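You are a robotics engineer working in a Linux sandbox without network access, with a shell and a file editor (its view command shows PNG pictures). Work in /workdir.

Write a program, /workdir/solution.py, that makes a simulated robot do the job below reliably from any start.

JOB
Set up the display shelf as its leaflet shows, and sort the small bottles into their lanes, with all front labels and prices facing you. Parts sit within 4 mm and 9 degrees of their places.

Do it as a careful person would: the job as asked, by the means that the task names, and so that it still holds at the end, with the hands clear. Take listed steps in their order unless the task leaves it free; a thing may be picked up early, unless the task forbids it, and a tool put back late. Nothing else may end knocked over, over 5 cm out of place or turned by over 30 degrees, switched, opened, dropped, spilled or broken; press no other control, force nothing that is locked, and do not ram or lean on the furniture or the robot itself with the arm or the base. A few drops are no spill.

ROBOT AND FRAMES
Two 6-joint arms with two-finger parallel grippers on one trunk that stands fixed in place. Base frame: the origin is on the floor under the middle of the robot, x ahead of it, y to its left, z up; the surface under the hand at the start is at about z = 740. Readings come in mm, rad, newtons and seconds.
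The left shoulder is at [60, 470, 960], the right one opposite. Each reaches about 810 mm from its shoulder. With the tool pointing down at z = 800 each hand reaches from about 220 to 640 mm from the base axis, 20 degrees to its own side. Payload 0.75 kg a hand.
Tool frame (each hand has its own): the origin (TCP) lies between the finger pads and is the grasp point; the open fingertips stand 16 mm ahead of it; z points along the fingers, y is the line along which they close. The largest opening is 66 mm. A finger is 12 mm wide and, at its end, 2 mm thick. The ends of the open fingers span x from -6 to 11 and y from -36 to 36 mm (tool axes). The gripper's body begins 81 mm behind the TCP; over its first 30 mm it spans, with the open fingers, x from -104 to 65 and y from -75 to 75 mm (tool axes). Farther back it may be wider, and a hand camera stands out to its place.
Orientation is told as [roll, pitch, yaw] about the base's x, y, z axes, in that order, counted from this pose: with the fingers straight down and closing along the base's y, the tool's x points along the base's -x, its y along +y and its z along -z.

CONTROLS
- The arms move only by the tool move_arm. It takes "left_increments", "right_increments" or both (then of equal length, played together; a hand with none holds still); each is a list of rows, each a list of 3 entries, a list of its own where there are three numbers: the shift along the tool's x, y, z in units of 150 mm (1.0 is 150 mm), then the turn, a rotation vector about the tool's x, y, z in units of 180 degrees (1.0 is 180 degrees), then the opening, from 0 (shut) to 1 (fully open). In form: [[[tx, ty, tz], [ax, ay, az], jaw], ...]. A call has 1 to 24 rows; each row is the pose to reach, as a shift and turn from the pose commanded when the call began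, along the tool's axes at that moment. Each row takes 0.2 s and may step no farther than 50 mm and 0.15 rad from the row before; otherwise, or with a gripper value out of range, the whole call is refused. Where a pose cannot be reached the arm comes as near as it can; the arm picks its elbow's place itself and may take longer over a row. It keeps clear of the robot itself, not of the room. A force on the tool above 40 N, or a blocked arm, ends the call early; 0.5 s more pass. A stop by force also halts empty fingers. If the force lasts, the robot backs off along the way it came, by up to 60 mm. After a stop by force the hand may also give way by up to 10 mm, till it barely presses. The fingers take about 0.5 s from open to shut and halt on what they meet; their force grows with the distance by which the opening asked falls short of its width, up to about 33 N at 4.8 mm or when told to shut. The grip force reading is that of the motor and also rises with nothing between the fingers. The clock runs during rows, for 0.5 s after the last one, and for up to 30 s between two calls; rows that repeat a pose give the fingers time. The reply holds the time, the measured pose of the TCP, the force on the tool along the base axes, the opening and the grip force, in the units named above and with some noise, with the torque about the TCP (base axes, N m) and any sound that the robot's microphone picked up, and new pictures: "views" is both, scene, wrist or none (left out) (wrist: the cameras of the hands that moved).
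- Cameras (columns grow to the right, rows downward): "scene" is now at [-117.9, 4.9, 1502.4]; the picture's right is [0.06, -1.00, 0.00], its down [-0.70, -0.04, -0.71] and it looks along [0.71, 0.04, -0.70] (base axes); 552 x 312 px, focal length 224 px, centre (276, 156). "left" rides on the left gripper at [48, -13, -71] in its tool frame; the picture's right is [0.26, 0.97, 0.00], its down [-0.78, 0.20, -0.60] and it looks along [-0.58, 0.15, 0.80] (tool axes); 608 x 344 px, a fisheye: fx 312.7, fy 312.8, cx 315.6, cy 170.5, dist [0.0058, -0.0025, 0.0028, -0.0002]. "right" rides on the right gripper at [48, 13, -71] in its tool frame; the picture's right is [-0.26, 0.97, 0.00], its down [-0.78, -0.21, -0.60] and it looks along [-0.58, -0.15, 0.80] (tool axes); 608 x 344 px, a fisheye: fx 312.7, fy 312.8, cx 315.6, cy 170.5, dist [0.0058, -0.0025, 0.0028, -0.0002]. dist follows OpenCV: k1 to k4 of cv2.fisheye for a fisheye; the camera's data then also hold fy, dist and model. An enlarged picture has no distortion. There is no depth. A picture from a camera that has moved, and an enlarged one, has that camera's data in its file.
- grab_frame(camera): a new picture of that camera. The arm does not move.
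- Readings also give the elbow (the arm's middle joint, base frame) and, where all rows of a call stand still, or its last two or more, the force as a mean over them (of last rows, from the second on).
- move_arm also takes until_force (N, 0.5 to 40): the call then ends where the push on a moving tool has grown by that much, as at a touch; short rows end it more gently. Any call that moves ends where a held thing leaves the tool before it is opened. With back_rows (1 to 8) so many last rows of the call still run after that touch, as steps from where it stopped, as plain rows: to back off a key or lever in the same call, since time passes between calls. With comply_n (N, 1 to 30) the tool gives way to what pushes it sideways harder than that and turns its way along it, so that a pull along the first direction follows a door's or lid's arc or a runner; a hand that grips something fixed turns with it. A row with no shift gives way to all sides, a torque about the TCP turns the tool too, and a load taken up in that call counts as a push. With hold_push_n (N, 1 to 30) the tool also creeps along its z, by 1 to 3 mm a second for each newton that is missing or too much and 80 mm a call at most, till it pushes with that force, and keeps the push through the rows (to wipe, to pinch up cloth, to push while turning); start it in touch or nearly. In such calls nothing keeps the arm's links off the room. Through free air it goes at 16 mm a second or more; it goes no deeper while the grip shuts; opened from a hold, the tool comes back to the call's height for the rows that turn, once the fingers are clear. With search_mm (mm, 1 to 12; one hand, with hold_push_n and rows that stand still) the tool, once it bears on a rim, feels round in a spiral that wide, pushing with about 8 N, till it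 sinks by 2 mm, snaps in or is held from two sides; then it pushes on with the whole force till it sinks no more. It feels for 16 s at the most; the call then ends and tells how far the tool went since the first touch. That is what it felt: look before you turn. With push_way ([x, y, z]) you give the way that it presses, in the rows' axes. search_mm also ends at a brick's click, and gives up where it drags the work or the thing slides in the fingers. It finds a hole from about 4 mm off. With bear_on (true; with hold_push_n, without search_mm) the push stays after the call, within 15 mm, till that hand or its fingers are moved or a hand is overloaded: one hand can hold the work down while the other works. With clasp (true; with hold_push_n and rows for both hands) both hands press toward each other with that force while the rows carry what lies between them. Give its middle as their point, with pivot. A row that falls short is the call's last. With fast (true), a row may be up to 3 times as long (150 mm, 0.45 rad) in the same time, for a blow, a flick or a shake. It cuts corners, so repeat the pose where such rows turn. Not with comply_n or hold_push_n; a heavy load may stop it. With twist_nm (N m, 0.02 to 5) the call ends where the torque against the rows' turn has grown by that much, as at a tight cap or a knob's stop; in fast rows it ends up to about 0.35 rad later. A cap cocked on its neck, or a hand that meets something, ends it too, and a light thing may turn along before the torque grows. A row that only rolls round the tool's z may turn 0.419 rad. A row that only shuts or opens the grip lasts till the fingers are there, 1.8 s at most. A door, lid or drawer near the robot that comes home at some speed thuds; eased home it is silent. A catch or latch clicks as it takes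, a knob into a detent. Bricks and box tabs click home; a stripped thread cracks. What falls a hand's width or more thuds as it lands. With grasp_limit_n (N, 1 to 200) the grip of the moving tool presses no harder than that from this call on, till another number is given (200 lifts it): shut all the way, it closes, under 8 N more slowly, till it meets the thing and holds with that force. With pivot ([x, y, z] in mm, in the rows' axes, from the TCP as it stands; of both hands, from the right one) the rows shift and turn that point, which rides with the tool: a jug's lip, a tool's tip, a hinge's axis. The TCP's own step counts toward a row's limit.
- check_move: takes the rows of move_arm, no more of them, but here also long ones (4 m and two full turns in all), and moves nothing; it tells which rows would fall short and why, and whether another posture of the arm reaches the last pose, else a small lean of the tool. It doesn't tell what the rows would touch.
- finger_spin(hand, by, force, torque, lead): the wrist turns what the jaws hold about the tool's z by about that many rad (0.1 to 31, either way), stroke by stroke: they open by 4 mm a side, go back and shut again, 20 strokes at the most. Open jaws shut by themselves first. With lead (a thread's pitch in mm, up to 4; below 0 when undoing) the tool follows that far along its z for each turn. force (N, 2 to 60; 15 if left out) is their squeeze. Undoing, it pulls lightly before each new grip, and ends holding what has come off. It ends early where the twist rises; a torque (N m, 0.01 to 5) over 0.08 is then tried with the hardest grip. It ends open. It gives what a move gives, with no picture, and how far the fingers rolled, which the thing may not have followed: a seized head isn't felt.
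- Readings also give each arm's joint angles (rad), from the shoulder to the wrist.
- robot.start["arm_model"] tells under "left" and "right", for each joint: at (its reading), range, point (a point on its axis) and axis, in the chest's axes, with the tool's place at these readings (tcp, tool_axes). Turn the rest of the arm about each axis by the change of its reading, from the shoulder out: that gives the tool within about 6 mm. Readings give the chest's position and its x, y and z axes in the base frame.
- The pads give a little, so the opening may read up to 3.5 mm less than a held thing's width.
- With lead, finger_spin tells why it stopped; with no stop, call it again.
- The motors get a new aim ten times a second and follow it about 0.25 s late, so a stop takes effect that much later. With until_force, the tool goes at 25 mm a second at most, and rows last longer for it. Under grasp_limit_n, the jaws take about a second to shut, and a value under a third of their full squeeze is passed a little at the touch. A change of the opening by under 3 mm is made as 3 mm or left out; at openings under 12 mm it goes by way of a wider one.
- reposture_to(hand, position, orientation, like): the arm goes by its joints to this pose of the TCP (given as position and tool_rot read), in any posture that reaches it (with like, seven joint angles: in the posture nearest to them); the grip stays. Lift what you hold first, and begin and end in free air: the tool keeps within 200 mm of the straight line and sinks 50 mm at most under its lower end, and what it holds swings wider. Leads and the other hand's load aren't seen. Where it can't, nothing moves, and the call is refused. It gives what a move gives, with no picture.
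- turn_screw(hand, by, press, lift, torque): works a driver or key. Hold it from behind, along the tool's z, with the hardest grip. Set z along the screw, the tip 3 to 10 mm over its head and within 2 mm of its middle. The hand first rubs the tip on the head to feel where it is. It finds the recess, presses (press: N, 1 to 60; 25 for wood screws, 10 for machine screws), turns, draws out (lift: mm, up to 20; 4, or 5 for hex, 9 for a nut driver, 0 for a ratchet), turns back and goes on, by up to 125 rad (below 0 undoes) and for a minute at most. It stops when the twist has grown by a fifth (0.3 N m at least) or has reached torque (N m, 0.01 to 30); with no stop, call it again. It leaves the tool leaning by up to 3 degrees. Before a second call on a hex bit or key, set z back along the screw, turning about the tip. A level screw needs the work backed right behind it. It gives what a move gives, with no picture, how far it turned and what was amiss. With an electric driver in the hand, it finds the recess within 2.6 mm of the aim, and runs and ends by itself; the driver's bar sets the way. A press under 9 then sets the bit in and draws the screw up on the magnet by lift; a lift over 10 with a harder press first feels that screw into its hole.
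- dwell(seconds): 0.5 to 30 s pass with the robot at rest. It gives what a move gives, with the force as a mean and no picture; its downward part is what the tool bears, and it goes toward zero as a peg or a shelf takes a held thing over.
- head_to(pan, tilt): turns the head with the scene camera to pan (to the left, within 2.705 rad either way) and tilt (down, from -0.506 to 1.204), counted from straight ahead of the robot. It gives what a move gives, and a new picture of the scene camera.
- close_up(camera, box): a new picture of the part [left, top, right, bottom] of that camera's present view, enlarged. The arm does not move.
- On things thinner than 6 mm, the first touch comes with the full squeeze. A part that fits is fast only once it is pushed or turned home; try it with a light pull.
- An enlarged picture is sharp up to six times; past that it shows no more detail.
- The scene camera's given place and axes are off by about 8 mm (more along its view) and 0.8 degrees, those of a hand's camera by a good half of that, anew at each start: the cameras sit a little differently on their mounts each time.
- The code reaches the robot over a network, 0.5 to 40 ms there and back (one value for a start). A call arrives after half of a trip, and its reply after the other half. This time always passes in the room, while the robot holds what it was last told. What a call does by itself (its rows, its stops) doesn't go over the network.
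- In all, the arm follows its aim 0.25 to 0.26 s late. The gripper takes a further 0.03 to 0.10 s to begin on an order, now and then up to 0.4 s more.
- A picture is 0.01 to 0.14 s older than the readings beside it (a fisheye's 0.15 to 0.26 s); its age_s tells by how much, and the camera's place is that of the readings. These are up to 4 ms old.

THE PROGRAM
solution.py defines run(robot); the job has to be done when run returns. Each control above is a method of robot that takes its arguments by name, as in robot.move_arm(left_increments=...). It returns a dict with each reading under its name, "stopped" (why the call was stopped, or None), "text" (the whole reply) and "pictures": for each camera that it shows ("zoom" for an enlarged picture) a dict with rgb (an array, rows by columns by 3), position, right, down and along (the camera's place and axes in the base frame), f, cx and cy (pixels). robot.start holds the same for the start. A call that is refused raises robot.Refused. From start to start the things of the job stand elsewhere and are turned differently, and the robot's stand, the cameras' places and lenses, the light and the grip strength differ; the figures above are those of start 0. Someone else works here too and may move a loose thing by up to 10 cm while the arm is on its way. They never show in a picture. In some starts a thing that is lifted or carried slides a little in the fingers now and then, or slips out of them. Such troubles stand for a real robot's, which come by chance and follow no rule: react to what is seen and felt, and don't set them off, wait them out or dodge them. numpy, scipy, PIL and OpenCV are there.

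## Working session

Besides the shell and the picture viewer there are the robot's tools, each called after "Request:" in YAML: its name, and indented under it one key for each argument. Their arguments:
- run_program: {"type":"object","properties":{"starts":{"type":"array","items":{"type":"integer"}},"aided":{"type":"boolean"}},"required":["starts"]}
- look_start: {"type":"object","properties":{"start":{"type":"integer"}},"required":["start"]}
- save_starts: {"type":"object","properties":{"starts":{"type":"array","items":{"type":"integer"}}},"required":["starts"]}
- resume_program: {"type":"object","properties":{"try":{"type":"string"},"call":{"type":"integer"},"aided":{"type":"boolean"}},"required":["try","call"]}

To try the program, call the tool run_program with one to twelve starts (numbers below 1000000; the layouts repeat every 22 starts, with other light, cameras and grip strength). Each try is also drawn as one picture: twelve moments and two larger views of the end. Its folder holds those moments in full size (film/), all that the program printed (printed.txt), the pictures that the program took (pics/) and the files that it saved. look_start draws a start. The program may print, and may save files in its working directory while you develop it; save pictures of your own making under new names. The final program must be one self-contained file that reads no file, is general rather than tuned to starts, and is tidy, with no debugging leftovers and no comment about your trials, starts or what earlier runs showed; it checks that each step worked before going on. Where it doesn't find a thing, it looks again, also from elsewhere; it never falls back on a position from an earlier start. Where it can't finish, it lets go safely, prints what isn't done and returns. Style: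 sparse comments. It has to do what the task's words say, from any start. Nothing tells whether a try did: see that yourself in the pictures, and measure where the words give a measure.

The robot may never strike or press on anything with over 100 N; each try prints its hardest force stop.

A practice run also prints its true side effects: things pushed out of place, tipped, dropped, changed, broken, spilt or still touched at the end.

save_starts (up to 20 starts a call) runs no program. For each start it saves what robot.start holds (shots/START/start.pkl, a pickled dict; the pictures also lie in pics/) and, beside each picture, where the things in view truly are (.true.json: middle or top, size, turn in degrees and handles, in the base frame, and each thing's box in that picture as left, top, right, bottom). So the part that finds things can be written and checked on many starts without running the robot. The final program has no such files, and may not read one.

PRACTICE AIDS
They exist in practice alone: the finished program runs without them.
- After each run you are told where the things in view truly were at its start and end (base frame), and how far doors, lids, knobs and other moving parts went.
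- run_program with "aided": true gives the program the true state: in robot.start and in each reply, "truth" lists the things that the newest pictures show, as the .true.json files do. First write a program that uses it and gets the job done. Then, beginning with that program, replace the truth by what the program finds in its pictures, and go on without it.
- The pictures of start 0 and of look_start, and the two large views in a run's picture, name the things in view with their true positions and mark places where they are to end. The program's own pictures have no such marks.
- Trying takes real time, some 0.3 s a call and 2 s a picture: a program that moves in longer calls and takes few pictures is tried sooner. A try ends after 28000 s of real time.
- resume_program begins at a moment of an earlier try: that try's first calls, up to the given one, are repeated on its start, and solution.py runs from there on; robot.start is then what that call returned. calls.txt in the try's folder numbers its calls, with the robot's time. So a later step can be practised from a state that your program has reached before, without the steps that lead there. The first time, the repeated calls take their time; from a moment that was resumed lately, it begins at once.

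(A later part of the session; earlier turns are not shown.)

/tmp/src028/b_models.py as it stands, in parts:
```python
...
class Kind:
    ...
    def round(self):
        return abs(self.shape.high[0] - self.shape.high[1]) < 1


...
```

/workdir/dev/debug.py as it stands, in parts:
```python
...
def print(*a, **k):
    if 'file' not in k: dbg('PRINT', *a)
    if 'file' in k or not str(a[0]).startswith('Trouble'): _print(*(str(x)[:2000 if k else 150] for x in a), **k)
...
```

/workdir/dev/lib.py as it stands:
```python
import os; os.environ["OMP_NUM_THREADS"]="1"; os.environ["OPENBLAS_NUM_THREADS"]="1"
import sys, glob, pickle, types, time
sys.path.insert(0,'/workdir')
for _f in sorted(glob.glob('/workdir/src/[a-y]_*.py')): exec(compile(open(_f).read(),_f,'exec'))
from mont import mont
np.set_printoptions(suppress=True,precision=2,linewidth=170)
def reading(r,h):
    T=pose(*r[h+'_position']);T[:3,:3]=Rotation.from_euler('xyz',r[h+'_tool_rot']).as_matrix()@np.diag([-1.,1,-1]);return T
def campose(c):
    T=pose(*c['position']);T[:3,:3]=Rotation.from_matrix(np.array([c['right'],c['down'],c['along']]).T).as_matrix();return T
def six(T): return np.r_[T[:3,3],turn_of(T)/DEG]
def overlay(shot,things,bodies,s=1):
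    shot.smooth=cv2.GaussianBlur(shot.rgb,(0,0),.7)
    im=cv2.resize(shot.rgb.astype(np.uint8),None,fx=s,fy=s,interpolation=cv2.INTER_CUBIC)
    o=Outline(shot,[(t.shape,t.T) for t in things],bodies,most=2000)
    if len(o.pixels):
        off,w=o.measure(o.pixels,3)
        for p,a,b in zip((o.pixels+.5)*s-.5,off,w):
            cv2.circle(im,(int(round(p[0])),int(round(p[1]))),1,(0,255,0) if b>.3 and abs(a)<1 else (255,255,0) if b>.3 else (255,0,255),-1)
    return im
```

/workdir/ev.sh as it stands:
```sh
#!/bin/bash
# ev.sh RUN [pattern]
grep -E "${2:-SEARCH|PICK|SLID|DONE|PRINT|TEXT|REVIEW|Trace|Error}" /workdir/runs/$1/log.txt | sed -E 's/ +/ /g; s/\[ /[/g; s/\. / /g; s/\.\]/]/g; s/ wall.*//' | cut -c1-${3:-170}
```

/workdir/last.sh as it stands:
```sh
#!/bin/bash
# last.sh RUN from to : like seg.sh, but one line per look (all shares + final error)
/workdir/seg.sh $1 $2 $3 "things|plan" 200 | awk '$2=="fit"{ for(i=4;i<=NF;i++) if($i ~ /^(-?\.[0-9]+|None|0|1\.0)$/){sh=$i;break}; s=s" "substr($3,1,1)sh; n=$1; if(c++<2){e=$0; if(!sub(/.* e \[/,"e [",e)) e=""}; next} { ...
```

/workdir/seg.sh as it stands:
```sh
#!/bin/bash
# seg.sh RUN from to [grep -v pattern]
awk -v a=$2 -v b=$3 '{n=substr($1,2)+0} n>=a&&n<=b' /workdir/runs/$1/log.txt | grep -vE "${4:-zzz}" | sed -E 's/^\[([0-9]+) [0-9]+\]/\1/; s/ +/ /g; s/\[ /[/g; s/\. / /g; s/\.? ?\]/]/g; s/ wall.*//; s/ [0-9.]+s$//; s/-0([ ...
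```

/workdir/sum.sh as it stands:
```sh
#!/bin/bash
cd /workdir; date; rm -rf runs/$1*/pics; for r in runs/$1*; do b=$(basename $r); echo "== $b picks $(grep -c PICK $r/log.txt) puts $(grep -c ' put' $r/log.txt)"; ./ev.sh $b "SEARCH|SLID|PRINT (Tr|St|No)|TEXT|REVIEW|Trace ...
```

Request:
run_program:
  starts: [242,243,244,245,246,247]
  aided: true

```text
start 242: the program ran to its end; ended at 1241 s after 1085 calls; force stops 0; side effects: none; picture: runs/030_start242/film.png
truly, at the start (base frame, mm): lane divider middle [298.0, 275.0, 775.0], turned -107.0 degrees; lane divider middle [330.0, 265.0, 775.0], turned -107.0 degrees; lane divider middle [363.0, 255.0, 775.0], turned -107.0 degrees; front guard middle [679.0, 76.0, 768.0], turned -88.0 degrees; toilet cleaner ticket middle [436.0, -294.0, 771.0], turned -96.0 degrees; bathroom cleaner ticket middle [399.0, -193.0, 771.0], turned -96.0 degrees; bleach ticket middle [389.0, -288.0, 771.0], turned -96.0 degrees; floor cleaner ticket middle [447.0, -198.0, 771.0], turned -96.0 degrees; small bleach bottle middle [573.0, 516.0, 837.0], turned 53.0 degrees; small toilet cleaner bottle middle [578.0, 429.0, 829.0], turned -79.0 degrees; small floor cleaner bottle middle [582.0, 340.0, 829.0], turned 85.0 degrees; small bathroom cleaner bottle middle [651.0, 520.0, 829.0], turned -101.0 degrees; small toilet cleaner bottle middle [656.0, 431.0, 829.0], turned 108.0 degrees; small bleach bottle middle [660.0, 344.0, 837.0], turned -157.0 degrees; small bathroom cleaner bottle middle [567.0, -182.0, 829.0], turned 95.0 degrees; small floor cleaner bottle middle [565.0, -270.0, 829.0], turned -101.0 degrees
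truly, at the end (base frame, mm): lane divider middle [545.0, 143.0, 783.0], turned 180.0 degrees; lane divider middle [546.0, 65.0, 783.0], turned 180.0 degrees; lane divider middle [546.0, -13.0, 783.0], turned 0.0 degrees; front guard middle [458.0, 66.0, 776.0], turned -90.0 degrees; toilet cleaner ticket middle [433.0, 181.0, 779.0], turned -90.0 degrees; bathroom cleaner ticket middle [433.0, 104.0, 779.0], turned -90.0 degrees; bleach ticket middle [433.0, 26.0, 779.0], turned -90.0 degrees; floor cleaner ticket middle [433.0, -52.0, 779.0], turned -90.0 degrees; small bleach bottle middle [593.0, 26.0, 849.0], turned -90.0 degrees; small toilet cleaner bottle middle [592.0, 181.0, 841.0], turned -87.0 degrees; small floor cleaner bottle middle [498.0, -52.0, 842.0], turned -89.0 degrees; small bathroom cleaner bottle middle [595.0, 102.0, 841.0], turned -90.0 degrees; small toilet cleaner bottle middle [543.0, 180.0, 841.0], turned -89.0 degrees; small bleach bottle middle [546.0, 27.0, 849.0], turned -91.0 degrees; small bathroom cleaner bottle middle [498.0, 103.0, 841.0], turned -90.0 degrees; small floor cleaner bottle middle [594.0, -52.0, 842.0], turned -90.0 degrees
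The display is set up.

start 243: the program ran to its end; ended at 1321 s after 1134 calls; force stops 0; side effects: none; picture: runs/030_start243/film.png
truly, at the start (base frame, mm): lane divider middle [267.0, 258.0, 775.0], turned -91.0 degrees; lane divider middle [301.0, 258.0, 775.0], turned -91.0 degrees; lane divider middle [335.0, 257.0, 775.0], turned -91.0 degrees; front guard middle [644.0, 61.0, 768.0], turned -94.0 degrees; toilet cleaner ticket middle [410.0, -286.0, 771.0], turned -104.0 degrees; bathroom cleaner ticket middle [386.0, -181.0, 771.0], turned -104.0 degrees; bleach ticket middle [363.0, -274.0, 771.0], turned -104.0 degrees; floor cleaner ticket middle [433.0, -193.0, 771.0], turned -104.0 degrees; small bleach bottle middle [524.0, 525.0, 837.0], turned 49.0 degrees; small toilet cleaner bottle middle [523.0, 438.0, 829.0], turned -83.0 degrees; small floor cleaner bottle middle [523.0, 348.0, 829.0], turned 81.0 degrees; small bathroom cleaner bottle middle [602.0, 524.0, 829.0], turned -105.0 degrees; small toilet cleaner bottle middle [602.0, 435.0, 829.0], turned 104.0 degrees; small bleach bottle middle [601.0, 348.0, 837.0], turned -161.0 degrees; small bathroom cleaner bottle middle [547.0, -196.0, 829.0], turned 97.0 degrees; small floor cleaner bottle middle [548.0, -283.0, 829.0], turned -99.0 degrees
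truly, at the end (base frame, mm): lane divider middle [496.0, 143.0, 783.0], turned 0.0 degrees; lane divider middle [495.0, 65.0, 783.0], turned -180.0 degrees; lane divider middle [496.0, -13.0, 783.0], turned 0.0 degrees; front guard middle [408.0, 66.0, 776.0], turned -90.0 degrees; toilet cleaner ticket middle [383.0, 181.0, 779.0], turned -90.0 degrees; bathroom cleaner ticket middle [383.0, 104.0, 779.0], turned -90.0 degrees; bleach ticket middle [383.0, 27.0, 779.0], turned -90.0 degrees; floor cleaner ticket middle [383.0, -51.0, 779.0], turned -90.0 degrees; small bleach bottle middle [543.0, 25.0, 849.0], turned -89.0 degrees; small toilet cleaner bottle middle [543.0, 181.0, 841.0], turned -88.0 degrees; small floor cleaner bottle middle [447.0, -52.0, 842.0], turned -91.0 degrees; small bathroom cleaner bottle middle [493.0, 103.0, 841.0], turned -90.0 degrees; small toilet cleaner bottle middle [494.0, 182.0, 841.0], turned -87.0 degrees; small bleach bottle middle [496.0, 26.0, 849.0], turned -90.0 degrees; small bathroom cleaner bottle middle [447.0, 104.0, 841.0], turned -91.0 degrees; small floor cleaner bottle middle [544.0, -52.0, 842.0], turned -89.0 degrees
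The display is set up.

start 244: the program ran to its end; ended at 1324 s after 1111 calls; force stops 0; side effects: none; picture: runs/030_start244/film.png
truly, at the start (base frame, mm): lane divider middle [338.0, 462.0, 775.0], turned -89.0 degrees; lane divider middle [372.0, 462.0, 775.0], turned -89.0 degrees; lane divider middle [406.0, 463.0, 775.0], turned -89.0 degrees; front guard middle [637.0, 179.0, 768.0], turned -89.0 degrees; toilet cleaner ticket middle [383.0, -162.0, 771.0], turned -66.0 degrees; bathroom cleaner ticket middle [300.0, -95.0, 771.0], turned -66.0 degrees; bleach ticket middle [339.0, -182.0, 771.0], turned -66.0 degrees; floor cleaner ticket middle [343.0, -75.0, 771.0], turned -66.0 degrees; small bleach bottle middle [539.0, 603.0, 837.0], turned 43.0 degrees; small toilet cleaner bottle middle [529.0, 517.0, 829.0], turned -89.0 degrees; small floor cleaner bottle middle [518.0, 428.0, 829.0], turned 75.0 degrees; small bathroom cleaner bottle middle [617.0, 593.0, 829.0], turned -111.0 degrees; small toilet cleaner bottle middle [606.0, 505.0, 829.0], turned 98.0 degrees; small bleach bottle middle [596.0, 419.0, 837.0], turned -167.0 degrees; small bathroom cleaner bottle middle [546.0, -84.0, 829.0], turned 102.0 degrees; small floor cleaner bottle middle [554.0, -172.0, 829.0], turned -94.0 degrees
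truly, at the end (base frame, mm): lane divider middle [496.0, 243.0, 783.0], turned 0.0 degrees; lane divider middle [495.0, 165.0, 783.0], turned 0.0 degrees; lane divider middle [496.0, 87.0, 783.0], turned 180.0 degrees; front guard middle [408.0, 166.0, 776.0], turned -90.0 degrees; toilet cleaner ticket middle [383.0, 281.0, 779.0], turned -90.0 degrees; bathroom cleaner ticket middle [383.0, 203.0, 779.0], turned -90.0 degrees; bleach ticket middle [383.0, 126.0, 779.0], turned -90.0 degrees; floor cleaner ticket middle [383.0, 48.0, 779.0], turned -90.0 degrees; small bleach bottle middle [496.0, 126.0, 849.0], turned -91.0 degrees; small toilet cleaner bottle middle [542.0, 283.0, 841.0], turned -87.0 degrees; small floor cleaner bottle middle [495.0, 48.0, 842.0], turned -89.0 degrees; small bathroom cleaner bottle middle [545.0, 203.0, 841.0], turned -90.0 degrees; small toilet cleaner bottle middle [496.0, 282.0, 841.0], turned -87.0 degrees; small bleach bottle middle [543.0, 126.0, 849.0], turned -89.0 degrees; small bathroom cleaner bottle middle [496.0, 202.0, 841.0], turned -91.0 degrees; small floor cleaner bottle middle [545.0, 48.0, 842.0], turned -89.0 degrees
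The display is set up.

start 245: the program ran to its end; ended at 1553 s after 1317 calls; force stops 1, the hardest at 40 N; side effects: none; picture: runs/030_start245/film.png
truly, at the start (base frame, mm): lane divider middle [336.0, 259.0, 775.0], turned -92.0 degrees; lane divider middle [370.0, 258.0, 775.0], turned -92.0 degrees; lane divider middle [404.0, 256.0, 775.0], turned -92.0 degrees; front guard middle [637.0, -8.0, 768.0], turned -93.0 degrees; toilet cleaner ticket middle [349.0, -389.0, 771.0], turned -105.0 degrees; bathroom cleaner ticket middle [328.0, -284.0, 771.0], turned -105.0 degrees; bleach ticket middle [303.0, -377.0, 771.0], turned -105.0 degrees; floor cleaner ticket middle [375.0, -297.0, 771.0], turned -105.0 degrees; small bleach bottle middle [520.0, 422.0, 837.0], turned 53.0 degrees; small toilet cleaner bottle middle [523.0, 335.0, 829.0], turned -79.0 degrees; small floor cleaner bottle middle [527.0, 246.0, 829.0], turned 85.0 degrees; small bathroom cleaner bottle middle [598.0, 425.0, 829.0], turned -101.0 degrees; small toilet cleaner bottle middle [602.0, 336.0, 829.0], turned 108.0 degrees; small bleach bottle middle [605.0, 249.0, 837.0], turned -157.0 degrees; small bathroom cleaner bottle middle [532.0, -282.0, 829.0], turned 96.0 degrees; small floor cleaner bottle middle [532.0, -370.0, 829.0], turned -100.0 degrees
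truly, at the end (base frame, mm): lane divider middle [495.0, -112.0, 783.0], turned 180.0 degrees; lane divider middle [494.0, 43.0, 783.0], turned -180.0 degrees; lane divider middle [496.0, -35.0, 783.0], turned 0.0 degrees; front guard middle [408.0, -35.0, 776.0], turned -90.0 degrees; toilet cleaner ticket middle [383.0, 83.0, 779.0], turned -90.0 degrees; bathroom cleaner ticket middle [383.0, 5.0, 779.0], turned -90.0 degrees; bleach ticket middle [383.0, -73.0, 779.0], turned -90.0 degrees; floor cleaner ticket middle [384.0, -151.0, 779.0], turned -90.0 degrees; small bleach bottle middle [495.0, -75.0, 849.0], turned -90.0 degrees; small toilet cleaner bottle middle [542.0, 82.0, 841.0], turned -88.0 degrees; small floor cleaner bottle middle [447.0, -152.0, 842.0], turned -90.0 degrees; small bathroom cleaner bottle middle [496.0, 4.0, 841.0], turned -90.0 degrees; small toilet cleaner bottle middle [495.0, 82.0, 841.0], turned -89.0 degrees; small bleach bottle middle [447.0, -73.0, 849.0], turned -88.0 degrees; small bathroom cleaner bottle middle [446.0, 3.0, 841.0], turned -90.0 degrees; small floor cleaner bottle middle [544.0, -153.0, 842.0], turned -90.0 degrees
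The display is set up.

start 246: the program ran to its end; ended at 1281 s after 1159 calls; force stops 0; side effects: none; picture: runs/030_start246/film.png
truly, at the start (base frame, mm): lane divider middle [359.0, 380.0, 775.0], turned -93.0 degrees; lane divider middle [393.0, 378.0, 775.0], turned -93.0 degrees; lane divider middle [427.0, 377.0, 775.0], turned -93.0 degrees; front guard middle [642.0, 86.0, 768.0], turned -84.0 degrees; toilet cleaner ticket middle [386.0, -266.0, 771.0], turned -75.0 degrees; bathroom cleaner ticket middle [315.0, -185.0, 771.0], turned -75.0 degrees; bleach ticket middle [340.0, -278.0, 771.0], turned -75.0 degrees; floor cleaner ticket middle [361.0, -173.0, 771.0], turned -75.0 degrees; small bleach bottle middle [537.0, 521.0, 837.0], turned 49.0 degrees; small toilet cleaner bottle middle [535.0, 434.0, 829.0], turned -83.0 degrees; small floor cleaner bottle middle [534.0, 345.0, 829.0], turned 81.0 degrees; small bathroom cleaner bottle middle [615.0, 520.0, 829.0], turned -105.0 degrees; small toilet cleaner bottle middle [614.0, 430.0, 829.0], turned 104.0 degrees; small bleach bottle middle [612.0, 344.0, 837.0], turned -161.0 degrees; small bathroom cleaner bottle middle [540.0, -192.0, 829.0], turned 98.0 degrees; small floor cleaner bottle middle [543.0, -279.0, 829.0], turned -98.0 degrees
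truly, at the end (base frame, mm): lane divider middle [496.0, -13.0, 783.0], turned 0.0 degrees; lane divider middle [495.0, 143.0, 783.0], turned 180.0 degrees; lane divider middle [495.0, 64.0, 783.0], turned 180.0 degrees; front guard middle [408.0, 66.0, 776.0], turned -90.0 degrees; toilet cleaner ticket middle [384.0, 182.0, 779.0], turned -90.0 degrees; bathroom cleaner ticket middle [383.0, 104.0, 779.0], turned -90.0 degrees; bleach ticket middle [383.0, 26.0, 779.0], turned -90.0 degrees; floor cleaner ticket middle [383.0, -52.0, 779.0], turned -90.0 degrees; small bleach bottle middle [496.0, 27.0, 849.0], turned -90.0 degrees; small toilet cleaner bottle middle [543.0, 182.0, 841.0], turned -87.0 degrees; small floor cleaner bottle middle [448.0, -52.0, 842.0], turned -88.0 degrees; small bathroom cleaner bottle middle [495.0, 103.0, 841.0], turned -90.0 degrees; small toilet cleaner bottle middle [492.0, 181.0, 841.0], turned -89.0 degrees; small bleach bottle middle [544.0, 25.0, 849.0], turned -89.0 degrees; small bathroom cleaner bottle middle [449.0, 103.0, 841.0], turned -90.0 degrees; small floor cleaner bottle middle [543.0, -51.0, 842.0], turned -89.0 degrees
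The display is set up.

start 247: the program ran to its end; ended at 1192 s after 995 calls; force stops 0; side effects: none; picture: runs/030_start247/film.png
truly, at the start (base frame, mm): lane divider middle [262.0, 341.0, 775.0], turned -87.0 degrees; lane divider middle [296.0, 342.0, 775.0], turned -87.0 degrees; lane divider middle [330.0, 344.0, 775.0], turned -87.0 degrees; front guard middle [643.0, 139.0, 768.0], turned -95.0 degrees; toilet cleaner ticket middle [396.0, -203.0, 771.0], turned -57.0 degrees; bathroom cleaner ticket middle [304.0, -148.0, 771.0], turned -57.0 degrees; bleach ticket middle [356.0, -229.0, 771.0], turned -57.0 degrees; floor cleaner ticket middle [345.0, -122.0, 771.0], turned -57.0 degrees; small bleach bottle middle [542.0, 573.0, 837.0], turned 42.0 degrees; small toilet cleaner bottle middle [529.0, 487.0, 829.0], turned -90.0 degrees; small floor cleaner bottle middle [517.0, 399.0, 829.0], turned 74.0 degrees; small bathroom cleaner bottle middle [619.0, 562.0, 829.0], turned -112.0 degrees; small toilet cleaner bottle middle [607.0, 474.0, 829.0], turned 97.0 degrees; small bleach bottle middle [594.0, 388.0, 837.0], turned -168.0 degrees; small bathroom cleaner bottle middle [527.0, -129.0, 829.0], turned 98.0 degrees; small floor cleaner bottle middle [530.0, -217.0, 829.0], turned -98.0 degrees
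truly, at the end (base frame, mm): lane divider middle [496.0, 193.0, 783.0], turned 0.0 degrees; lane divider middle [495.0, 115.0, 783.0], turned 180.0 degrees; lane divider middle [495.0, 37.0, 783.0], turned 180.0 degrees; front guard middle [408.0, 114.0, 776.0], turned -90.0 degrees; toilet cleaner ticket middle [383.0, 231.0, 779.0], turned -90.0 degrees; bathroom cleaner ticket middle [383.0, 153.0, 779.0], turned -90.0 degrees; bleach ticket middle [383.0, 77.0, 779.0], turned -90.0 degrees; floor cleaner ticket middle [383.0, -1.0, 779.0], turned -90.0 degrees; small bleach bottle middle [544.0, 76.0, 849.0], turned -89.0 degrees; small toilet cleaner bottle middle [543.0, 232.0, 841.0], turned -87.0 degrees; small floor cleaner bottle middle [447.0, -3.0, 842.0], turned -91.0 degrees; small bathroom cleaner bottle middle [544.0, 154.0, 841.0], turned -92.0 degrees; small toilet cleaner bottle middle [496.0, 233.0, 841.0], turned -88.0 degrees; small bleach bottle middle [496.0, 75.0, 849.0], turned -89.0 degrees; small bathroom cleaner bottle middle [448.0, 153.0, 841.0], turned -90.0 degrees; small floor cleaner bottle middle [544.0, -2.0, 842.0], turned -90.0 degrees
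The display is set up.
```

```bash
cd /workdir; ./sum.sh 030 | grep -v SLID | cut -c1-190; grep -c SLID runs/030*/log.txt
```

```text
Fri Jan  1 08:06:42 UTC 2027
== 030_start242 picks 27 puts 26
[45 11] SEARCH 10011 True 8 set() [0 1 2 3]
[1085 1241] REVIEW 0.8/0 0.8/0 0.3/0 0.5/0 0.6/0 0.5/1 0.2/1 0.6/1 1.1/1 1.7/2 1.2/1 2.5/2 1.9/0 0.9/0 1.0/2 2.1/0 2.1/1 1.7/1 2.0/0 1.1/0
== 030_start243 picks 28 puts 25
[45 13] SEARCH 10011 True 8 set() [0 1 2 3]
[1017 1191] TEXT stopped in row 8 (right hand): the held thing left the tool; the commanded pose is now the measured one ["right joints allow a turn about the tool's z of: [3.142, -2.967]", 
[1018 1192] PRINT Trouble: the right arm stopped: stopped in row 8 (right hand): the held thing left the tool; the commanded pose is now the measured one.
[1042 1202] SEARCH 11030 True 8 set() [0 1 2 3]
[1042 1202] REVIEW 0.8/0 2.8/1 0.5/0 0.8/0 0.4/0 0.5/0 0.6/0 1.0/0 0.6/2 0.4/0 1.5/0 1.4/1 1.2/0 0.4/1 1.3/2 1.6/2 2.3/4 1.7/0 None None
[1051 1232] TEXT stopped in row 8 (right hand): the held thing left the tool; the commanded pose is now the measured one ["right joints allow a turn about the tool's z of: [5.236, -0.698]", 
[1052 1233] PRINT Trouble: the right arm stopped: stopped in row 8 (right hand): the held thing left the tool; the commanded pose is now the measured one.
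[1078 1248] SEARCH 11066 True 8 set() [0 1 2 3]
[1078 1248] REVIEW 0.7/0 2.8/1 0.5/0 0.8/0 1.0/1 0.5/0 0.6/0 1.1/0 0.6/2 0.3/0 1.4/0 1.4/1 1.2/0 0.4/0 1.3/2 1.6/2 2.3/1 1.7/0 None None
[1134 1321] REVIEW 0.7/0 2.7/1 0.5/0 0.8/0 0.9/1 0.5/0 0.6/0 1.1/0 0.5/2 0.3/0 1.4/0 1.5/1 1.2/0 0.4/0 1.3/2 1.6/2 2.3/1 1.8/0 0.4/3 0.7/0
== 030_start244 picks 28 puts 27
[47 13] SEARCH 10011 True 8 set() [0 1 2 3]
[1111 1324] REVIEW 0.8/0 0.2/0 0.6/0 0.4/0 0.3/1 0.2/1 0.4/0 0.3/0 2.1/1 1.5/0 0.8/0 1.3/1 2.4/1 2.5/1 0.4/1 1.4/2 1.2/0 2.1/0 1.4/2 0.8/0
== 030_start245 picks 29 puts 30
[45 13] SEARCH 10011 True 8 set() [0 1 2 3]
[374 443] PRINT Trouble: the bathroom cleaner ticket does not go into its place.
[392 462] TEXT stopped in row 6 (right hand): the force on the tool passed its limit at 40 N (the readings are from after the stop); the commanded pose is now the measured one ["right joints
[393 462] PRINT Trouble: the right arm stopped: stopped in row 6 (right hand): the force on the tool passed its limit at 40 N (the readings are from after the stop); the commanded pose is no
[1317 1552] REVIEW 0.7/0 0.9/0 0.2/0 0.2/0 0.7/1 1.0/0 0.8/0 0.9/0 0.6/1 1.0/1 1.5/0 0.8/1 1.4/1 0.7/0 1.5/3 1.7/2 1.4/0 1.0/1 1.5/1 0.8/1
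== 030_start246 picks 26 puts 25
[47 11] SEARCH 10011 True 8 set() [0 1 2 3]
[1159 1280] REVIEW 2.3/0 0.6/0 0.3/0 0.4/0 0.5/1 0.6/0 0.5/0 0.2/1 0.9/1 2.8/1 1.7/2 1.3/1 1.4/0 2.1/0 1.6/1 1.5/0 2.1/2 1.3/0 0.5/0 1.7/0
== 030_start247 picks 23 puts 23
[47 11] SEARCH 10011 True 8 set() [0 1 2 3]
[995 1192] REVIEW 0.8/0 0.6/0 0.8/0 0.6/0 1.0/1 0.7/0 0.5/0 0.5/1 0.8/1 1.5/0 1.8/3 1.2/2 0.6/0 1.8/0 1.1/2 1.7/2 2.2/0 1.2/0 2.1/0 0.7/1
runs/030_start242/log.txt:1
runs/030_start243/log.txt:7
runs/030_start244/log.txt:2
runs/030_start245/log.txt:20
runs/030_start246/log.txt:0
runs/030_start247/log.txt:4
```

```bash
cd /workdir; ./ev.sh 030_start245 "PICK|SLID|DONE|put|CARRY" 150 | awk -F'[][ ]' '$2>250 && $2<470' | sed 's/ cleaner//'; ./last.sh 030_start245 374 400 120
```

```text
[258 324] SLID [-2.5 -0.4 5.5 -0.4 0.9 0 ]
[258 324] CARRY right bathroom ticket [379 -2 757 -0 -0 -0]
[261 329] put
[264 332] SLID [-0.1 -1.2 -0.6 -2.9 0 -0.2]
[354 420] SLID [-0.4 4.7 -21.5 6.5 0.6 -0.1]
[359 426] SLID [-0.4 1.9 11.3 0.1 0.1 -0.1]
[371 440] SLID [1.1 -0.9 -3.8 -1.2 -0.3 0.4]
[377 444] CARRY right bathroom ticket [379 -2 757 -0 -0 -0]
[380 447] SLID [0.3 6.1 26 12.6 -0.4 0.9]
[380 447] CARRY right bathroom ticket [324 -290 748 -0 -0 -15]
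[383 451] put
[396 463] put
[399 465] SLID [-0.1 -1.3 -32.4 -2.5 0.1 -0.3]
[415 484] DONE bathroom ticket [-0 -0.7 -0.5 -0 0.2 -0.6] est-true [-4.3 -5.8 -0.3] yaw 0 tilt 0/0
[415 484] PICK right bathroom ticket [324 -291 748 0 0 -16] tool z [-0.0, 0.0, -1.0] x [0.27, 0.96, -0.0] at [0 -22 42] room 0.34
[427 502] CARRY right bathroom ticket [379 -2 757 -0 -0 -0]
[430 506] put
[442 520] SLID [0.1 6 3.6 12.8 0 -0.5]
[460 537] DONE bathroom ticket [-0.1 0.6 -0 0 -0.2 0.2] est-true [-4.1 -6.1 0.6] yaw 0 tilt 0/1
[460 537] PICK right bleach ticket [298 -383 748 -0 -0 -15] tool z [0.09, 0.33, -0.94] x [-0.25, -0.91, -0.34] at [0 -17 43] room 0.21
374 s.74 r.54 sNone r.75 sNone r.78 e [-7.1 -5.4 -8.3] yaw 0 tilt 2/1
374 PRINT Trouble: the bathroom ticket does not go into its place.
375 grip right 0 2.9 33.3 shift [-.4 -.3 -1.1 .1 -.1 0]
377 s.25 r.37 s.37 r.59 sNone r.69 sNone r.69 s.39 r.57 sNone r.33 s.41 r.41 e [-7.2 6 -3.7] yaw 2 tilt 47/2
377 SWUNG [.2 -12.7 -9.7 -13.9 0 -.9] lean 12 pads [2.3 1.2 50.3] e [-6.6 -12 -18.9] yaw -1 tilt 12/2
377 CARRY right bathroom ticket [379 -2 757 0 0 0]
378 go right [387 2 881] err [3.7 -2.1 4] [.4 -.3 .1] w 2.9 
380 s.39 r.29 s.8 r.37 s.87 r.74 e [-5.9 -12.9 -19.1] yaw -1 tilt 12/2
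380 SLID [.3 6.1 26 12.6 -.4 .9]
380 CARRY right bathroom ticket [324 -290 748 0 0 -15]
381 go right [327 -287 810] err [4.6 2.8 6.5] [.7 -1.1 .1] w 2.9 
383 sNone r.57 sNone r.68 sNone r.85 e [-6.6 -5.3 5.9] yaw 0 tilt 2/2
383 put
384 go right [326 -287 797] err [-3 .1 -2.2] [-.4 .3 0] w 2.9 
385 go right [326 -287 797] err [2.6 -.4 3.2] [.5 -.3 -.2] w 2.9 
386 go right [326 -287 797] err [.7 .5 .2] [0 -.3 .1] w 2.9 
388 sNone r.57 sNone r.55 sNone r.63 e [-6.1 -5.1 4.5] yaw 1 tilt 0/1
389 go right [326 -287 798] err [-1.7 1 -.4] [-.1 .2 .2] w 2.9 
390 go right [326 -287 798] err [.7 -.4 1.8] [0 -.2 -.1] w 2.9 
391 go right [326 -287 798] err [.6 -.5 -.4] [0 0 -.1] w 2.9 
392 TEXT stopped in row 6 (right hand): the force on the tool passed its limit at 40 N (the readings are from after the 
393 PRINT Trouble: the right arm stopped: stopped in row 6 (right hand): the force on the tool passed its limit at 40 N 
394 grip right 0 2.9 33.1 shift [0 0 0 0 0 0]
396 sNone r.29 sNone r.34 sNone r.45 sNone r.6 sNone r.51 sNone r.46 s.36 r.41 e [-5.5 -3.3 5.1] yaw 1 tilt 45/0
396 SWUNG [0 0 0 0 0 0] lean 1 pads [1.3 .1 26.1] e [-6 -5.4 4.2] yaw 1 tilt 1/0
396 put
397 go right [326 -287 798] err [.9 .2 .9] [.2 -.3 -.2] w 2.9 
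399 sNone r.63 sNone r.67 sNone r.59 e [-5.2 -6.2 3.4] yaw 0 tilt 1/0
399 SLID [-.1 -1.3 -32.4 -2.5 .1 -.3]
400 go right [326 -288 831] err [.9 -.7 .5] [-.1 -.2 .1] w 2.9 
```

```bash
cd /workdir; ./ev.sh 030_start245 "PICK" 150 | awk -F'[][ ]' '$2>235 && $2<260'; ./last.sh 030_start245 256 374 120 | awk '$2!="go" || /F\[/' ; cd dev; python3 - <<'EOF'
import os
print(sorted(int(f[:-4]) for f in os.listdir('/workdir/runs/030_start245/snap') if f.endswith('png') and 255<int(f[:-4])<400))
EOF
```

```text
[247 308] PICK right bathroom cleaner ticket [324 -290 748 0 0 -15] tool z [-0.0, 0.0, -1.0] x [-0.26, -0.96, -0.0] at [0 4 42] room 0.37
256 go right [324 -286 818] err [-.2 .6 .9] [-.1 -.3 .4] w 2.9 F[.1, -.8, -5.7]
258 s.94 r.46 s.93 r.64 e [-4.5 -7.2 .8] yaw 0 tilt 1/0
258 SLID [-2.5 -.4 5.5 -.4 .9 0]
258 CARRY right bathroom ticket [379 -2 757 0 0 0]
261 s.91 r.75 s.93 r.72 e [-6.1 -6.1 4.3] yaw 0 tilt 0/0
261 put
264 sNone r.73 sNone r.87 e [-6 -6.2 4.5] yaw 0 tilt 0/1
264 SLID [-.1 -1.2 -.6 -2.9 0 -.2]
272 go right [381 1 797] err [.4 2.8 10.5] [.7 -.3 -.1] w 2.9 F[-3.9, -3.6, 13.1]
273 go right [381 1 796] err [.9 3.2 12] [.9 -.6 0] w 2.9 F[1.6, 4.1, 16.8]
275 sNone r.42 sNone r.45 sNone r.53 e [-6.4 -6.5 3.8] yaw 0 tilt 1/1
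276 go right [381 4 823] err [.5 -.3 1.3] [-.3 0 .1] w 2.9 F[.7, .6, -5.5]
278 sNone r.53 sNone r.54 sNone rNone e [-5.6 -6.4 5.2] yaw 0 tilt 1/1
281 sNone r.86 sNone r.84 e [-6 -6.6 5.3] yaw 0 tilt 0/1
284 sNone r.49 sNone r.67 sNone r.79 e [-5.9 -6.9 5.9] yaw 0 tilt 0/0
292 go right [381 4 794] err [2.4 1.4 13.6] [.6 -.5 .3] w 2.9 F[-1.0, -1.8, 19.5]
294 sNone r.85 sNone r.85 e [-6.8 -6.8 8.3] yaw 0 tilt 1/1
295 go right [384 5 818] err [-1.6 -1.1 -2.7] [-.7 .4 .3] w 2.9 F[3.2, 5.6, -4.8]
297 sNone r.75 sNone r.77 e [-7.1 -7.3 8.9] yaw -1 tilt 1/1
302 sNone r.78 sNone r.86 e [-7.2 -7.1 9.8] yaw 0 tilt 1/1
306 sNone r.75 sNone r.79 e [-7.6 -7.5 9.2] yaw 0 tilt 0/1
314 go right [382 1 793] err [2.5 2.8 15.1] [.9 -.6 -.1] w 2.9 F[-3.8, -4.0, 25.3]
316 sNone r.84 sNone r.76 e [-6.8 -7.4 9.8] yaw 0 tilt 1/0
317 go right [384 4 817] err [-1.3 -3.9 -8] [-.8 .7 -.1] w 2.9 F[.2, .7, -4.8]
319 sNone r.59 sNone r.54 sNone r.64 e [-7 -7.6 8.9] yaw 0 tilt 1/1
323 sNone r.54 sNone r.52 sNone r.59 e [-7.4 -8.4 9.2] yaw 0 tilt 0/1
332 sNone r.79 sNone r.78 e [-7.4 -7.8 9.8] yaw 1 tilt 1/1
340 go right [382 6 792] err [-1.1 3.4 14.8] [.5 -.3 -.1] w 3.2 F[-5.8, -2.8, 33.4]
342 sNone r.79 sNone r.8 e [-7.3 -8.3 9.3] yaw 1 tilt 1/2
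343 go right [381 9 817] err [-1.5 -6.6 -16.8] [-1.5 .7 .5] w 2.9 F[-2.0, 3.1, -5.5]
345 sNone r.65 sNone r.76 e [-6.5 -8.6 7.9] yaw 0 tilt 0/11
354 sNone r.37 sNone r.62 sNone r.68 e [-6.3 -8.2 6.7] yaw -1 tilt 0/11
354 SLID [-.4 4.7 -21.5 6.5 .6 -.1]
359 s.58 r.7 s.74 r.74 e [-6.4 -7.4 -16.4] yaw 0 tilt 0/5
359 SLID [-.4 1.9 11.3 .1 .1 -.1]
367 go right [382 0 802] err [2.1 1 5] [.3 -.3 .1] w 2.9 F[3.7, 6.5, 10.0]
368 go right [382 0 795] err [1.7 2.3 10.3] [.6 -.8 .2] w 2.9 F[2.2, 4.2, 14.5]
369 go right [382 0 793] err [2.1 2.6 12] [.8 -.6 -.1] w 2.9 F[-9.9, -13.6, 14.4]
371 s.85 r.24 s.9 r.34 s.91 r.59 e [-7.6 -5.6 -4.9] yaw 0 tilt 1/1
371 SLID [1.1 -.9 -3.8 -1.2 -.3 .4]
372 go right [384 2 831] err [2.9 -.8 4.1] [.4 -.2 .2] w 2.9 F[-1.0, -1.1, -4.5]
374 s.74 r.54 sNone r.75 sNone r.78 e [-7.1 -5.4 -8.3] yaw 0 tilt 2/1
374 PRINT Trouble: the bathroom ticket does not go into its place.
[257, 258, 260, 261, 263, 264, 274, 275, 277, 278, 280, 281, 283, 284, 293, 294, 296, 297, 301, 302, 305, 306, 315, 316, 318, 319, 322, 323, 331, 332, 341, 342, 344, 345, 353, 354, 358, 359, 370, 371, 373, 374, 376, 377, 379, 380, 382, 383, 387, 388, 395, 396, 398, 399]
```

```bash
cd /workdir/dev; python3 snap.py 030_start245 1 260 261 264 274 275 294
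```

```text
(no output)
```

View /workdir/m.png

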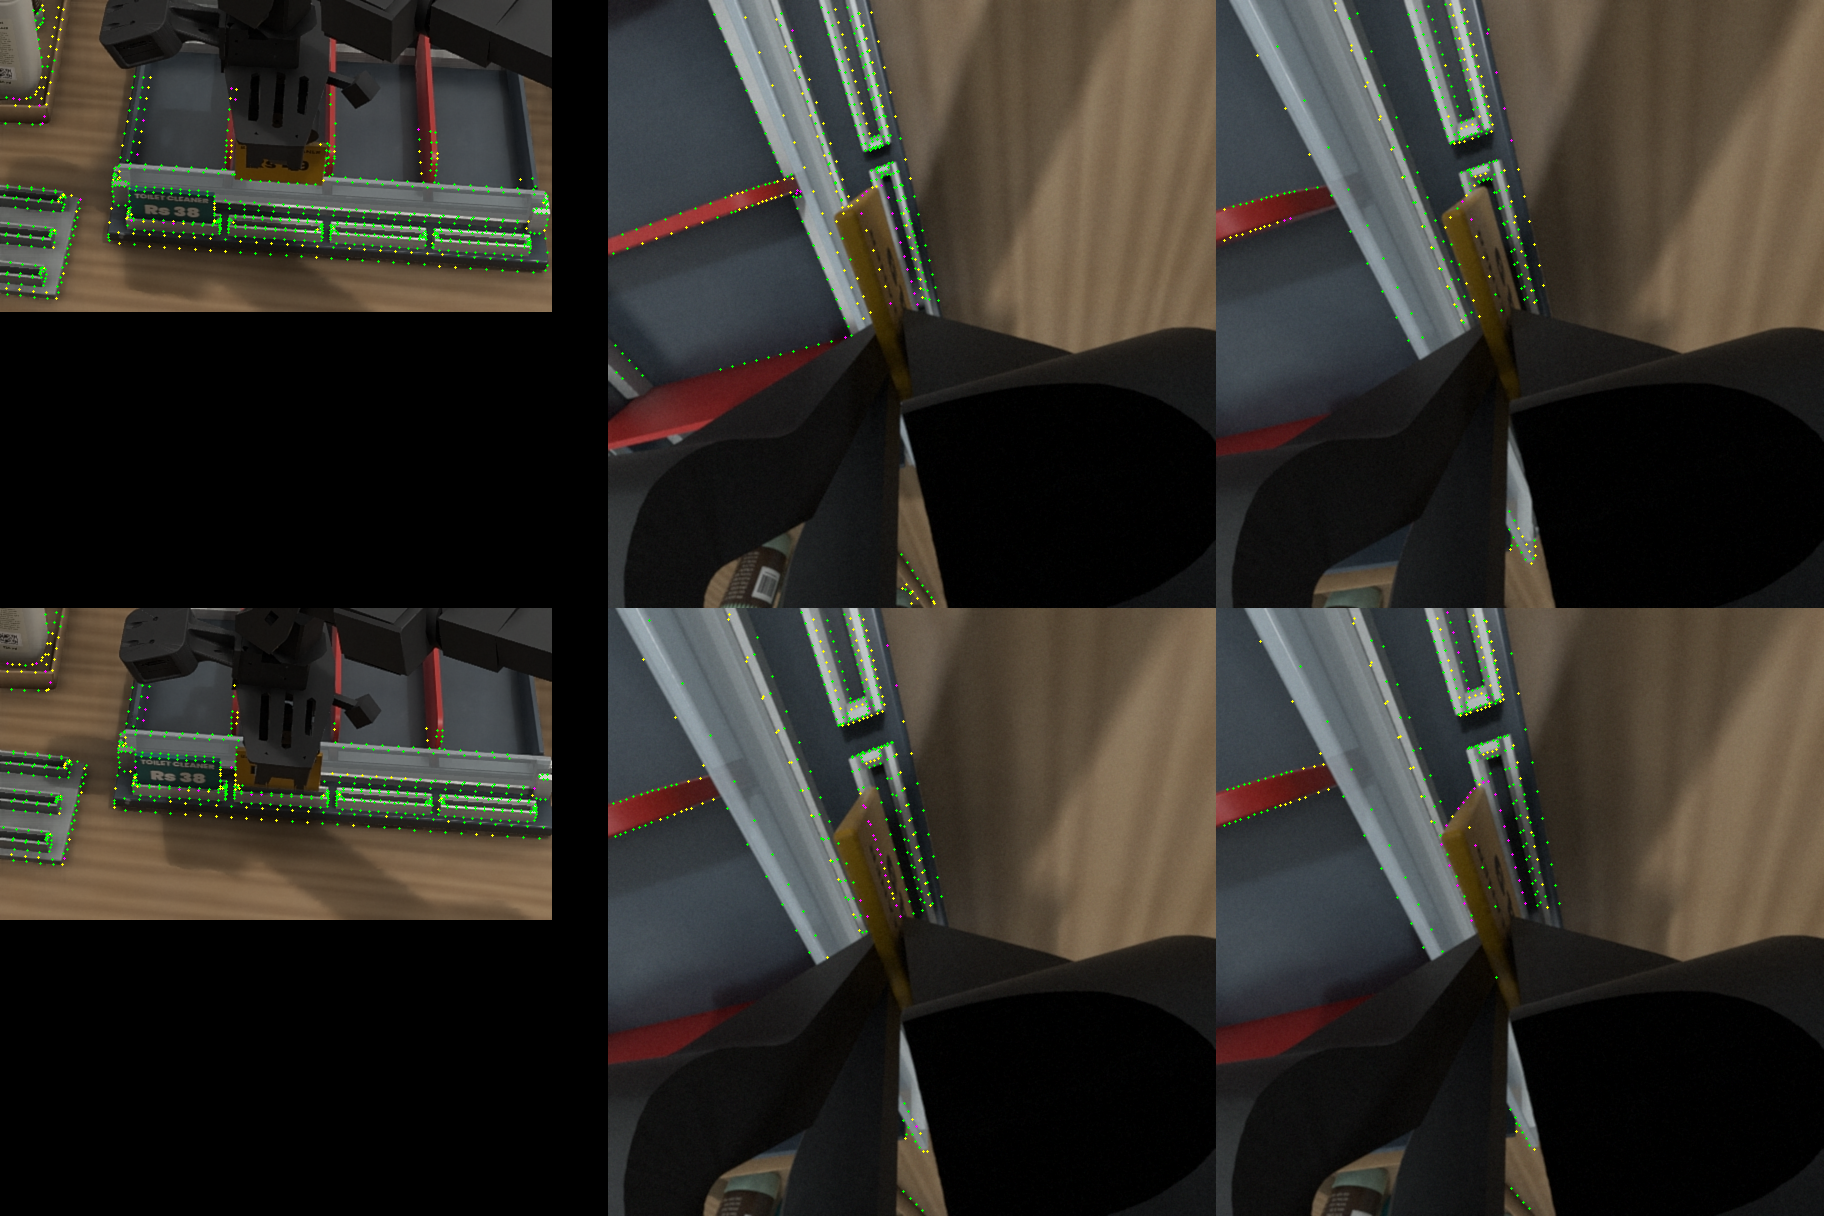

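```bash
cd /workdir; python3 - <<'EOF'
import glob,re,collections
H=collections.Counter()
for f in sorted(glob.glob('runs/0[123]*/log.txt')):
    if f.split('/')[1][:3] not in('017','018','019','022','023','030'): continue
    name=None;att=0;inF=False;on=False;zs=[]
    for l in open(f):
        if ' PICK ' in l: name=l.split('[')[1].split('PICK')[1].strip()
        if l.rstrip().endswith(' put'): on=True;att=0;inF=False;zs=[]
        if on and ' go ' in l:
            if 'F[' in l:
                n=[float(x) for x in re.findall(r'-?\d+\.?\d*',l.split('go')[1])]
                if not inF: att+=1; zs.append(1e9)
                zs[-1]=min(zs[-1],round(n[2]+n[5]))
                inF=True
            else: inF=False
        if on and (' DONE ' in l or 'Trouble' in l):
            on=False; k=name.split()[-1]; H[k,att]+=1
            if att>1: print(f.split('/')[1],l.split(']')[0],name,zs,'DONE' in l)
print(sorted(H.items()))
EOF
sed -n 1,12p src/b_models.py; grep -n "PALM" -A3 src/b_models.py | head; grep -n "pocket(" src/b_models.py
```

```text
017_start100 [453 543 right toilet cleaner [886, 886] True
017_start114 [377 450 right bathroom cleaner ticket [802, 804, 793] True
017_start114 [579 680 right toilet cleaner [885, 886, 885] True
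017_start116 [339 418 right toilet cleaner ticket [798, 809, 802] True
017_start116 [517 630 left toilet cleaner [899, 900] True
017_start116 [573 691 left toilet cleaner [898, 899] True
017_start125 [267 311 right toilet cleaner ticket [810, 806, 799] True
017_start125 [522 604 left toilet cleaner [884, 884, 884, 885, 885] False
017_start125 [551 631 left toilet cleaner [884, 884] True
017_start125 [797 917 left bathroom cleaner [923, 922] True
017_start125 [849 976 right bathroom cleaner [906, 906] True
017_start125 [960 1096 right bathroom cleaner [923, 923, 923] True
017_start128 [642 794 left bathroom cleaner [916, 916, 916] True
017_start96 [384 501 right toilet cleaner ticket [810, 798] True
017_start96 [435 560 right bathroom cleaner ticket [802, 798] True
017_start96 [911 1130 left bleach [935, 935] True
017_start96 [1016 1248 right floor cleaner [920, 920] True
017_start96 [1069 1299 right floor cleaner [925, 924] True
018_start135 [387 452 left toilet cleaner [900, 900] True
018_start135 [864 1016 right floor cleaner [924, 924] True
018_start139 [457 532 left toilet cleaner [902, 902] True
018_start139 [960 1110 right floor cleaner [920, 921] True
018_start141 [465 552 left toilet cleaner [900, 901, 901, 899] True
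018_start141 [558 639 left toilet cleaner [900, 899, 899, 899, 899] False
018_start141 [633 708 left toilet cleaner [899, 898, 899, 898] True
018_start141 [729 796 left toilet cleaner [902, 901, 900, 901, 900] True
018_start141 [780 843 left toilet cleaner [902, 901] True
018_start141 [1311 1473 right floor cleaner [926, 927, 926] True
018_start141 [1377 1544 right floor cleaner [921, 921] True
018_start142 [1009 1218 right floor cleaner [925, 925] True
018_start145 [275 328 right toilet cleaner ticket [806, 805, 796] True
018_start145 [450 531 left toilet cleaner [900, 900] True
018_start153 [326 439 left divider [797, 795] True
018_start153 [468 592 right toilet cleaner ticket [810, 809, 799] True
019_start141 [647 782 right bathroom cleaner [920, 920] True
019_start141 [954 1130 right floor cleaner [926, 926] True
019_start145 [531 724 left toilet cleaner ticket [809, 798] True
019_start145 [874 1132 left bathroom cleaner [922, 922] True
019_start145 [1154 1455 right bleach [938, 938] True
019_start145 [1206 1506 right floor cleaner [925, 924] True
019_start145 [1289 1590 right floor cleaner [921, 921, 921] True
019_start170 [147 174 left divider [807, 794] True
019_start174 [322 393 right bathroom cleaner ticket [806, 796] True
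019_start174 [974 1138 right floor cleaner [921, 921, 921] True
022_start165 [457 551 left toilet cleaner [900, 900, 900] True
022_start168 [598 725 left bathroom cleaner [919, 918] True
022_start168 [1104 1322 left floor cleaner [920, 921, 920] True
022_start177 [284 346 left toilet cleaner ticket [814, 801] True
022_start177 [425 508 left toilet cleaner [901, 900] True
022_start177 [1039 1258 right floor cleaner [921, 921] True
022_start181 [122 153 left divider [797, 792] True
022_start181 [964 1192 right floor cleaner [925, 925] True
022_start194 [119 145 left divider [795, 795] True
022_start194 [447 538 left toilet cleaner [900, 900] True
022_start194 [534 643 left toilet cleaner [901, 902] True
022_start194 [624 752 left toilet cleaner [899, 899] True
022_start194 [701 850 left bathroom cleaner [915, 916] True
022_start194 [868 1038 right bathroom cleaner [920, 918] True
022_start194 [1232 1445 right floor cleaner [924, 924] True
022_start206 [184 213 left divider [801, 801, 801, 800, 793] True
022_start206 [894 1073 left bleach [934, 933] True
022_start206 [995 1180 right floor cleaner [920, 920] True
022_start206 [1124 1327 right floor cleaner [926, 925] True
023_start220 [169 218 left divider [799, 792] True
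023_start223 [475 588 left toilet cleaner [899, 899] True
023_start232 [618 759 left bathroom cleaner [919, 919] True
023_start235 [292 365 left toilet cleaner ticket [802, 791] True
023_start237 [122 154 left divider [800, 794] True
023_start237 [407 490 left toilet cleaner [898, 897] True
023_start237 [592 709 left toilet cleaner [899, 899] True
023_start237 [670 794 right bathroom cleaner [920, 921, 920] True
023_start241 [401 487 left toilet cleaner [903, 902] True
023_start241 [1087 1306 right floor cleaner [924, 925, 925, 925] True
030_start242 [119 134 left divider [803, 792] True
030_start242 [664 766 left bathroom cleaner [921, 921] True
030_start243 [259 294 right toilet cleaner ticket [806, 796, 794] True
030_start243 [1005 1171 right floor cleaner [922, 922] True
030_start243 [1130 1314 left floor cleaner [924, 924] True
030_start245 [374 443 right bathroom cleaner ticket [808, 808, 808, 800, 805] False
030_start245 [460 537 right bathroom cleaner ticket [797, 795] True
030_start245 [1000 1177 left bleach [937, 936] True
030_start245 [1182 1386 right floor cleaner [927, 928] True
030_start246 [764 886 left bathroom cleaner [920, 919] True
030_start246 [1020 1149 right floor cleaner [924, 924, 924] True
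030_start246 [1070 1188 right floor cleaner [925, 925, 925] True
030_start246 [1154 1271 left floor cleaner [921, 921, 921] True
030_start247 [718 881 left bathroom cleaner [920, 920] True
030_start247 [946 1128 right floor cleaner [926, 925] True
[(('bleach', 0), 2), (('bleach', 1), 100), (('bleach', 2), 4), (('cleaner', 1), 373), (('cleaner', 2), 44), (('cleaner', 3), 12), (('cleaner', 4), 3), (('cleaner', 5), 3), (('divider', 1), 125), (('divider', 2), 7), (('divider', 5), 1), (('guard', 1), 35), (('ticket', 0), 1), (('ticket', 1), 154), (('ticket', 2), 7), (('ticket', 3), 6), (('ticket', 5), 1)]


# ---------------------------------------------------------------- models of the things
# A thing's own axes: origin under its middle, front toward -x, y to the left, z up.
# The shelf's origin lies on the table under the middle of the guard's slot.

WOOD, CARD, SLATE, WHITE = (150, 116, 86), (146, 112, 80), (84, 92, 106), (228, 224, 222)
GREY, GLASS, RED, BLACK, INK = (150, 150, 152), (196, 200, 206), (196, 44, 42), (4, 4, 4), (70, 70, 76)
TEAL, AMBER, MINT, SOOT = (20, 120, 130), (225, 150, 20), (180, 220, 200), (62, 70, 64)
CREAM, STEEL, PURPLE, GREEN, BROWN = (240, 212, 175), (80, 92, 94), (135, 80, 190), (105, 130, 55), (85, 62, 48)

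LANE, DECK, STAND_FLOOR, TRAY_FLOOR, SLOT_DEPTH = 78.0, 16.6, 8.1, 4.0, 12.0
95:PALM = Shape(block(-24, 26, -78, 78, -102, -74), block(-36, 36, -36, 36, -225, -102), block(36, 66, -28, 28, -100, -66),
96-             ([rect(-116, -58, -24, 24, -102), rect(-116, -30, -24, 24, -124), rect(-80, -30, -24, 24, -148)], None))
97-LINK = Shape(block(-45, 45, -40, 40, -35, 335))
98-PLATFORM = Shape(block(-60, 180, -760, 760, 0, 92, INK), *paired("y", block(-10, 130, 400, 540, 92, 200)), slack=2.0)
19:def pocket(x, y, width, length, floor, colour):
36:        lofts += pocket(TICKET_X, y, 2.45, 32.55, DECK, WHITE)
46:        lofts += pocket(x, y, 3.0, kinds[0].shape.high[1] + 1, STAND_FLOOR, GREY)
```

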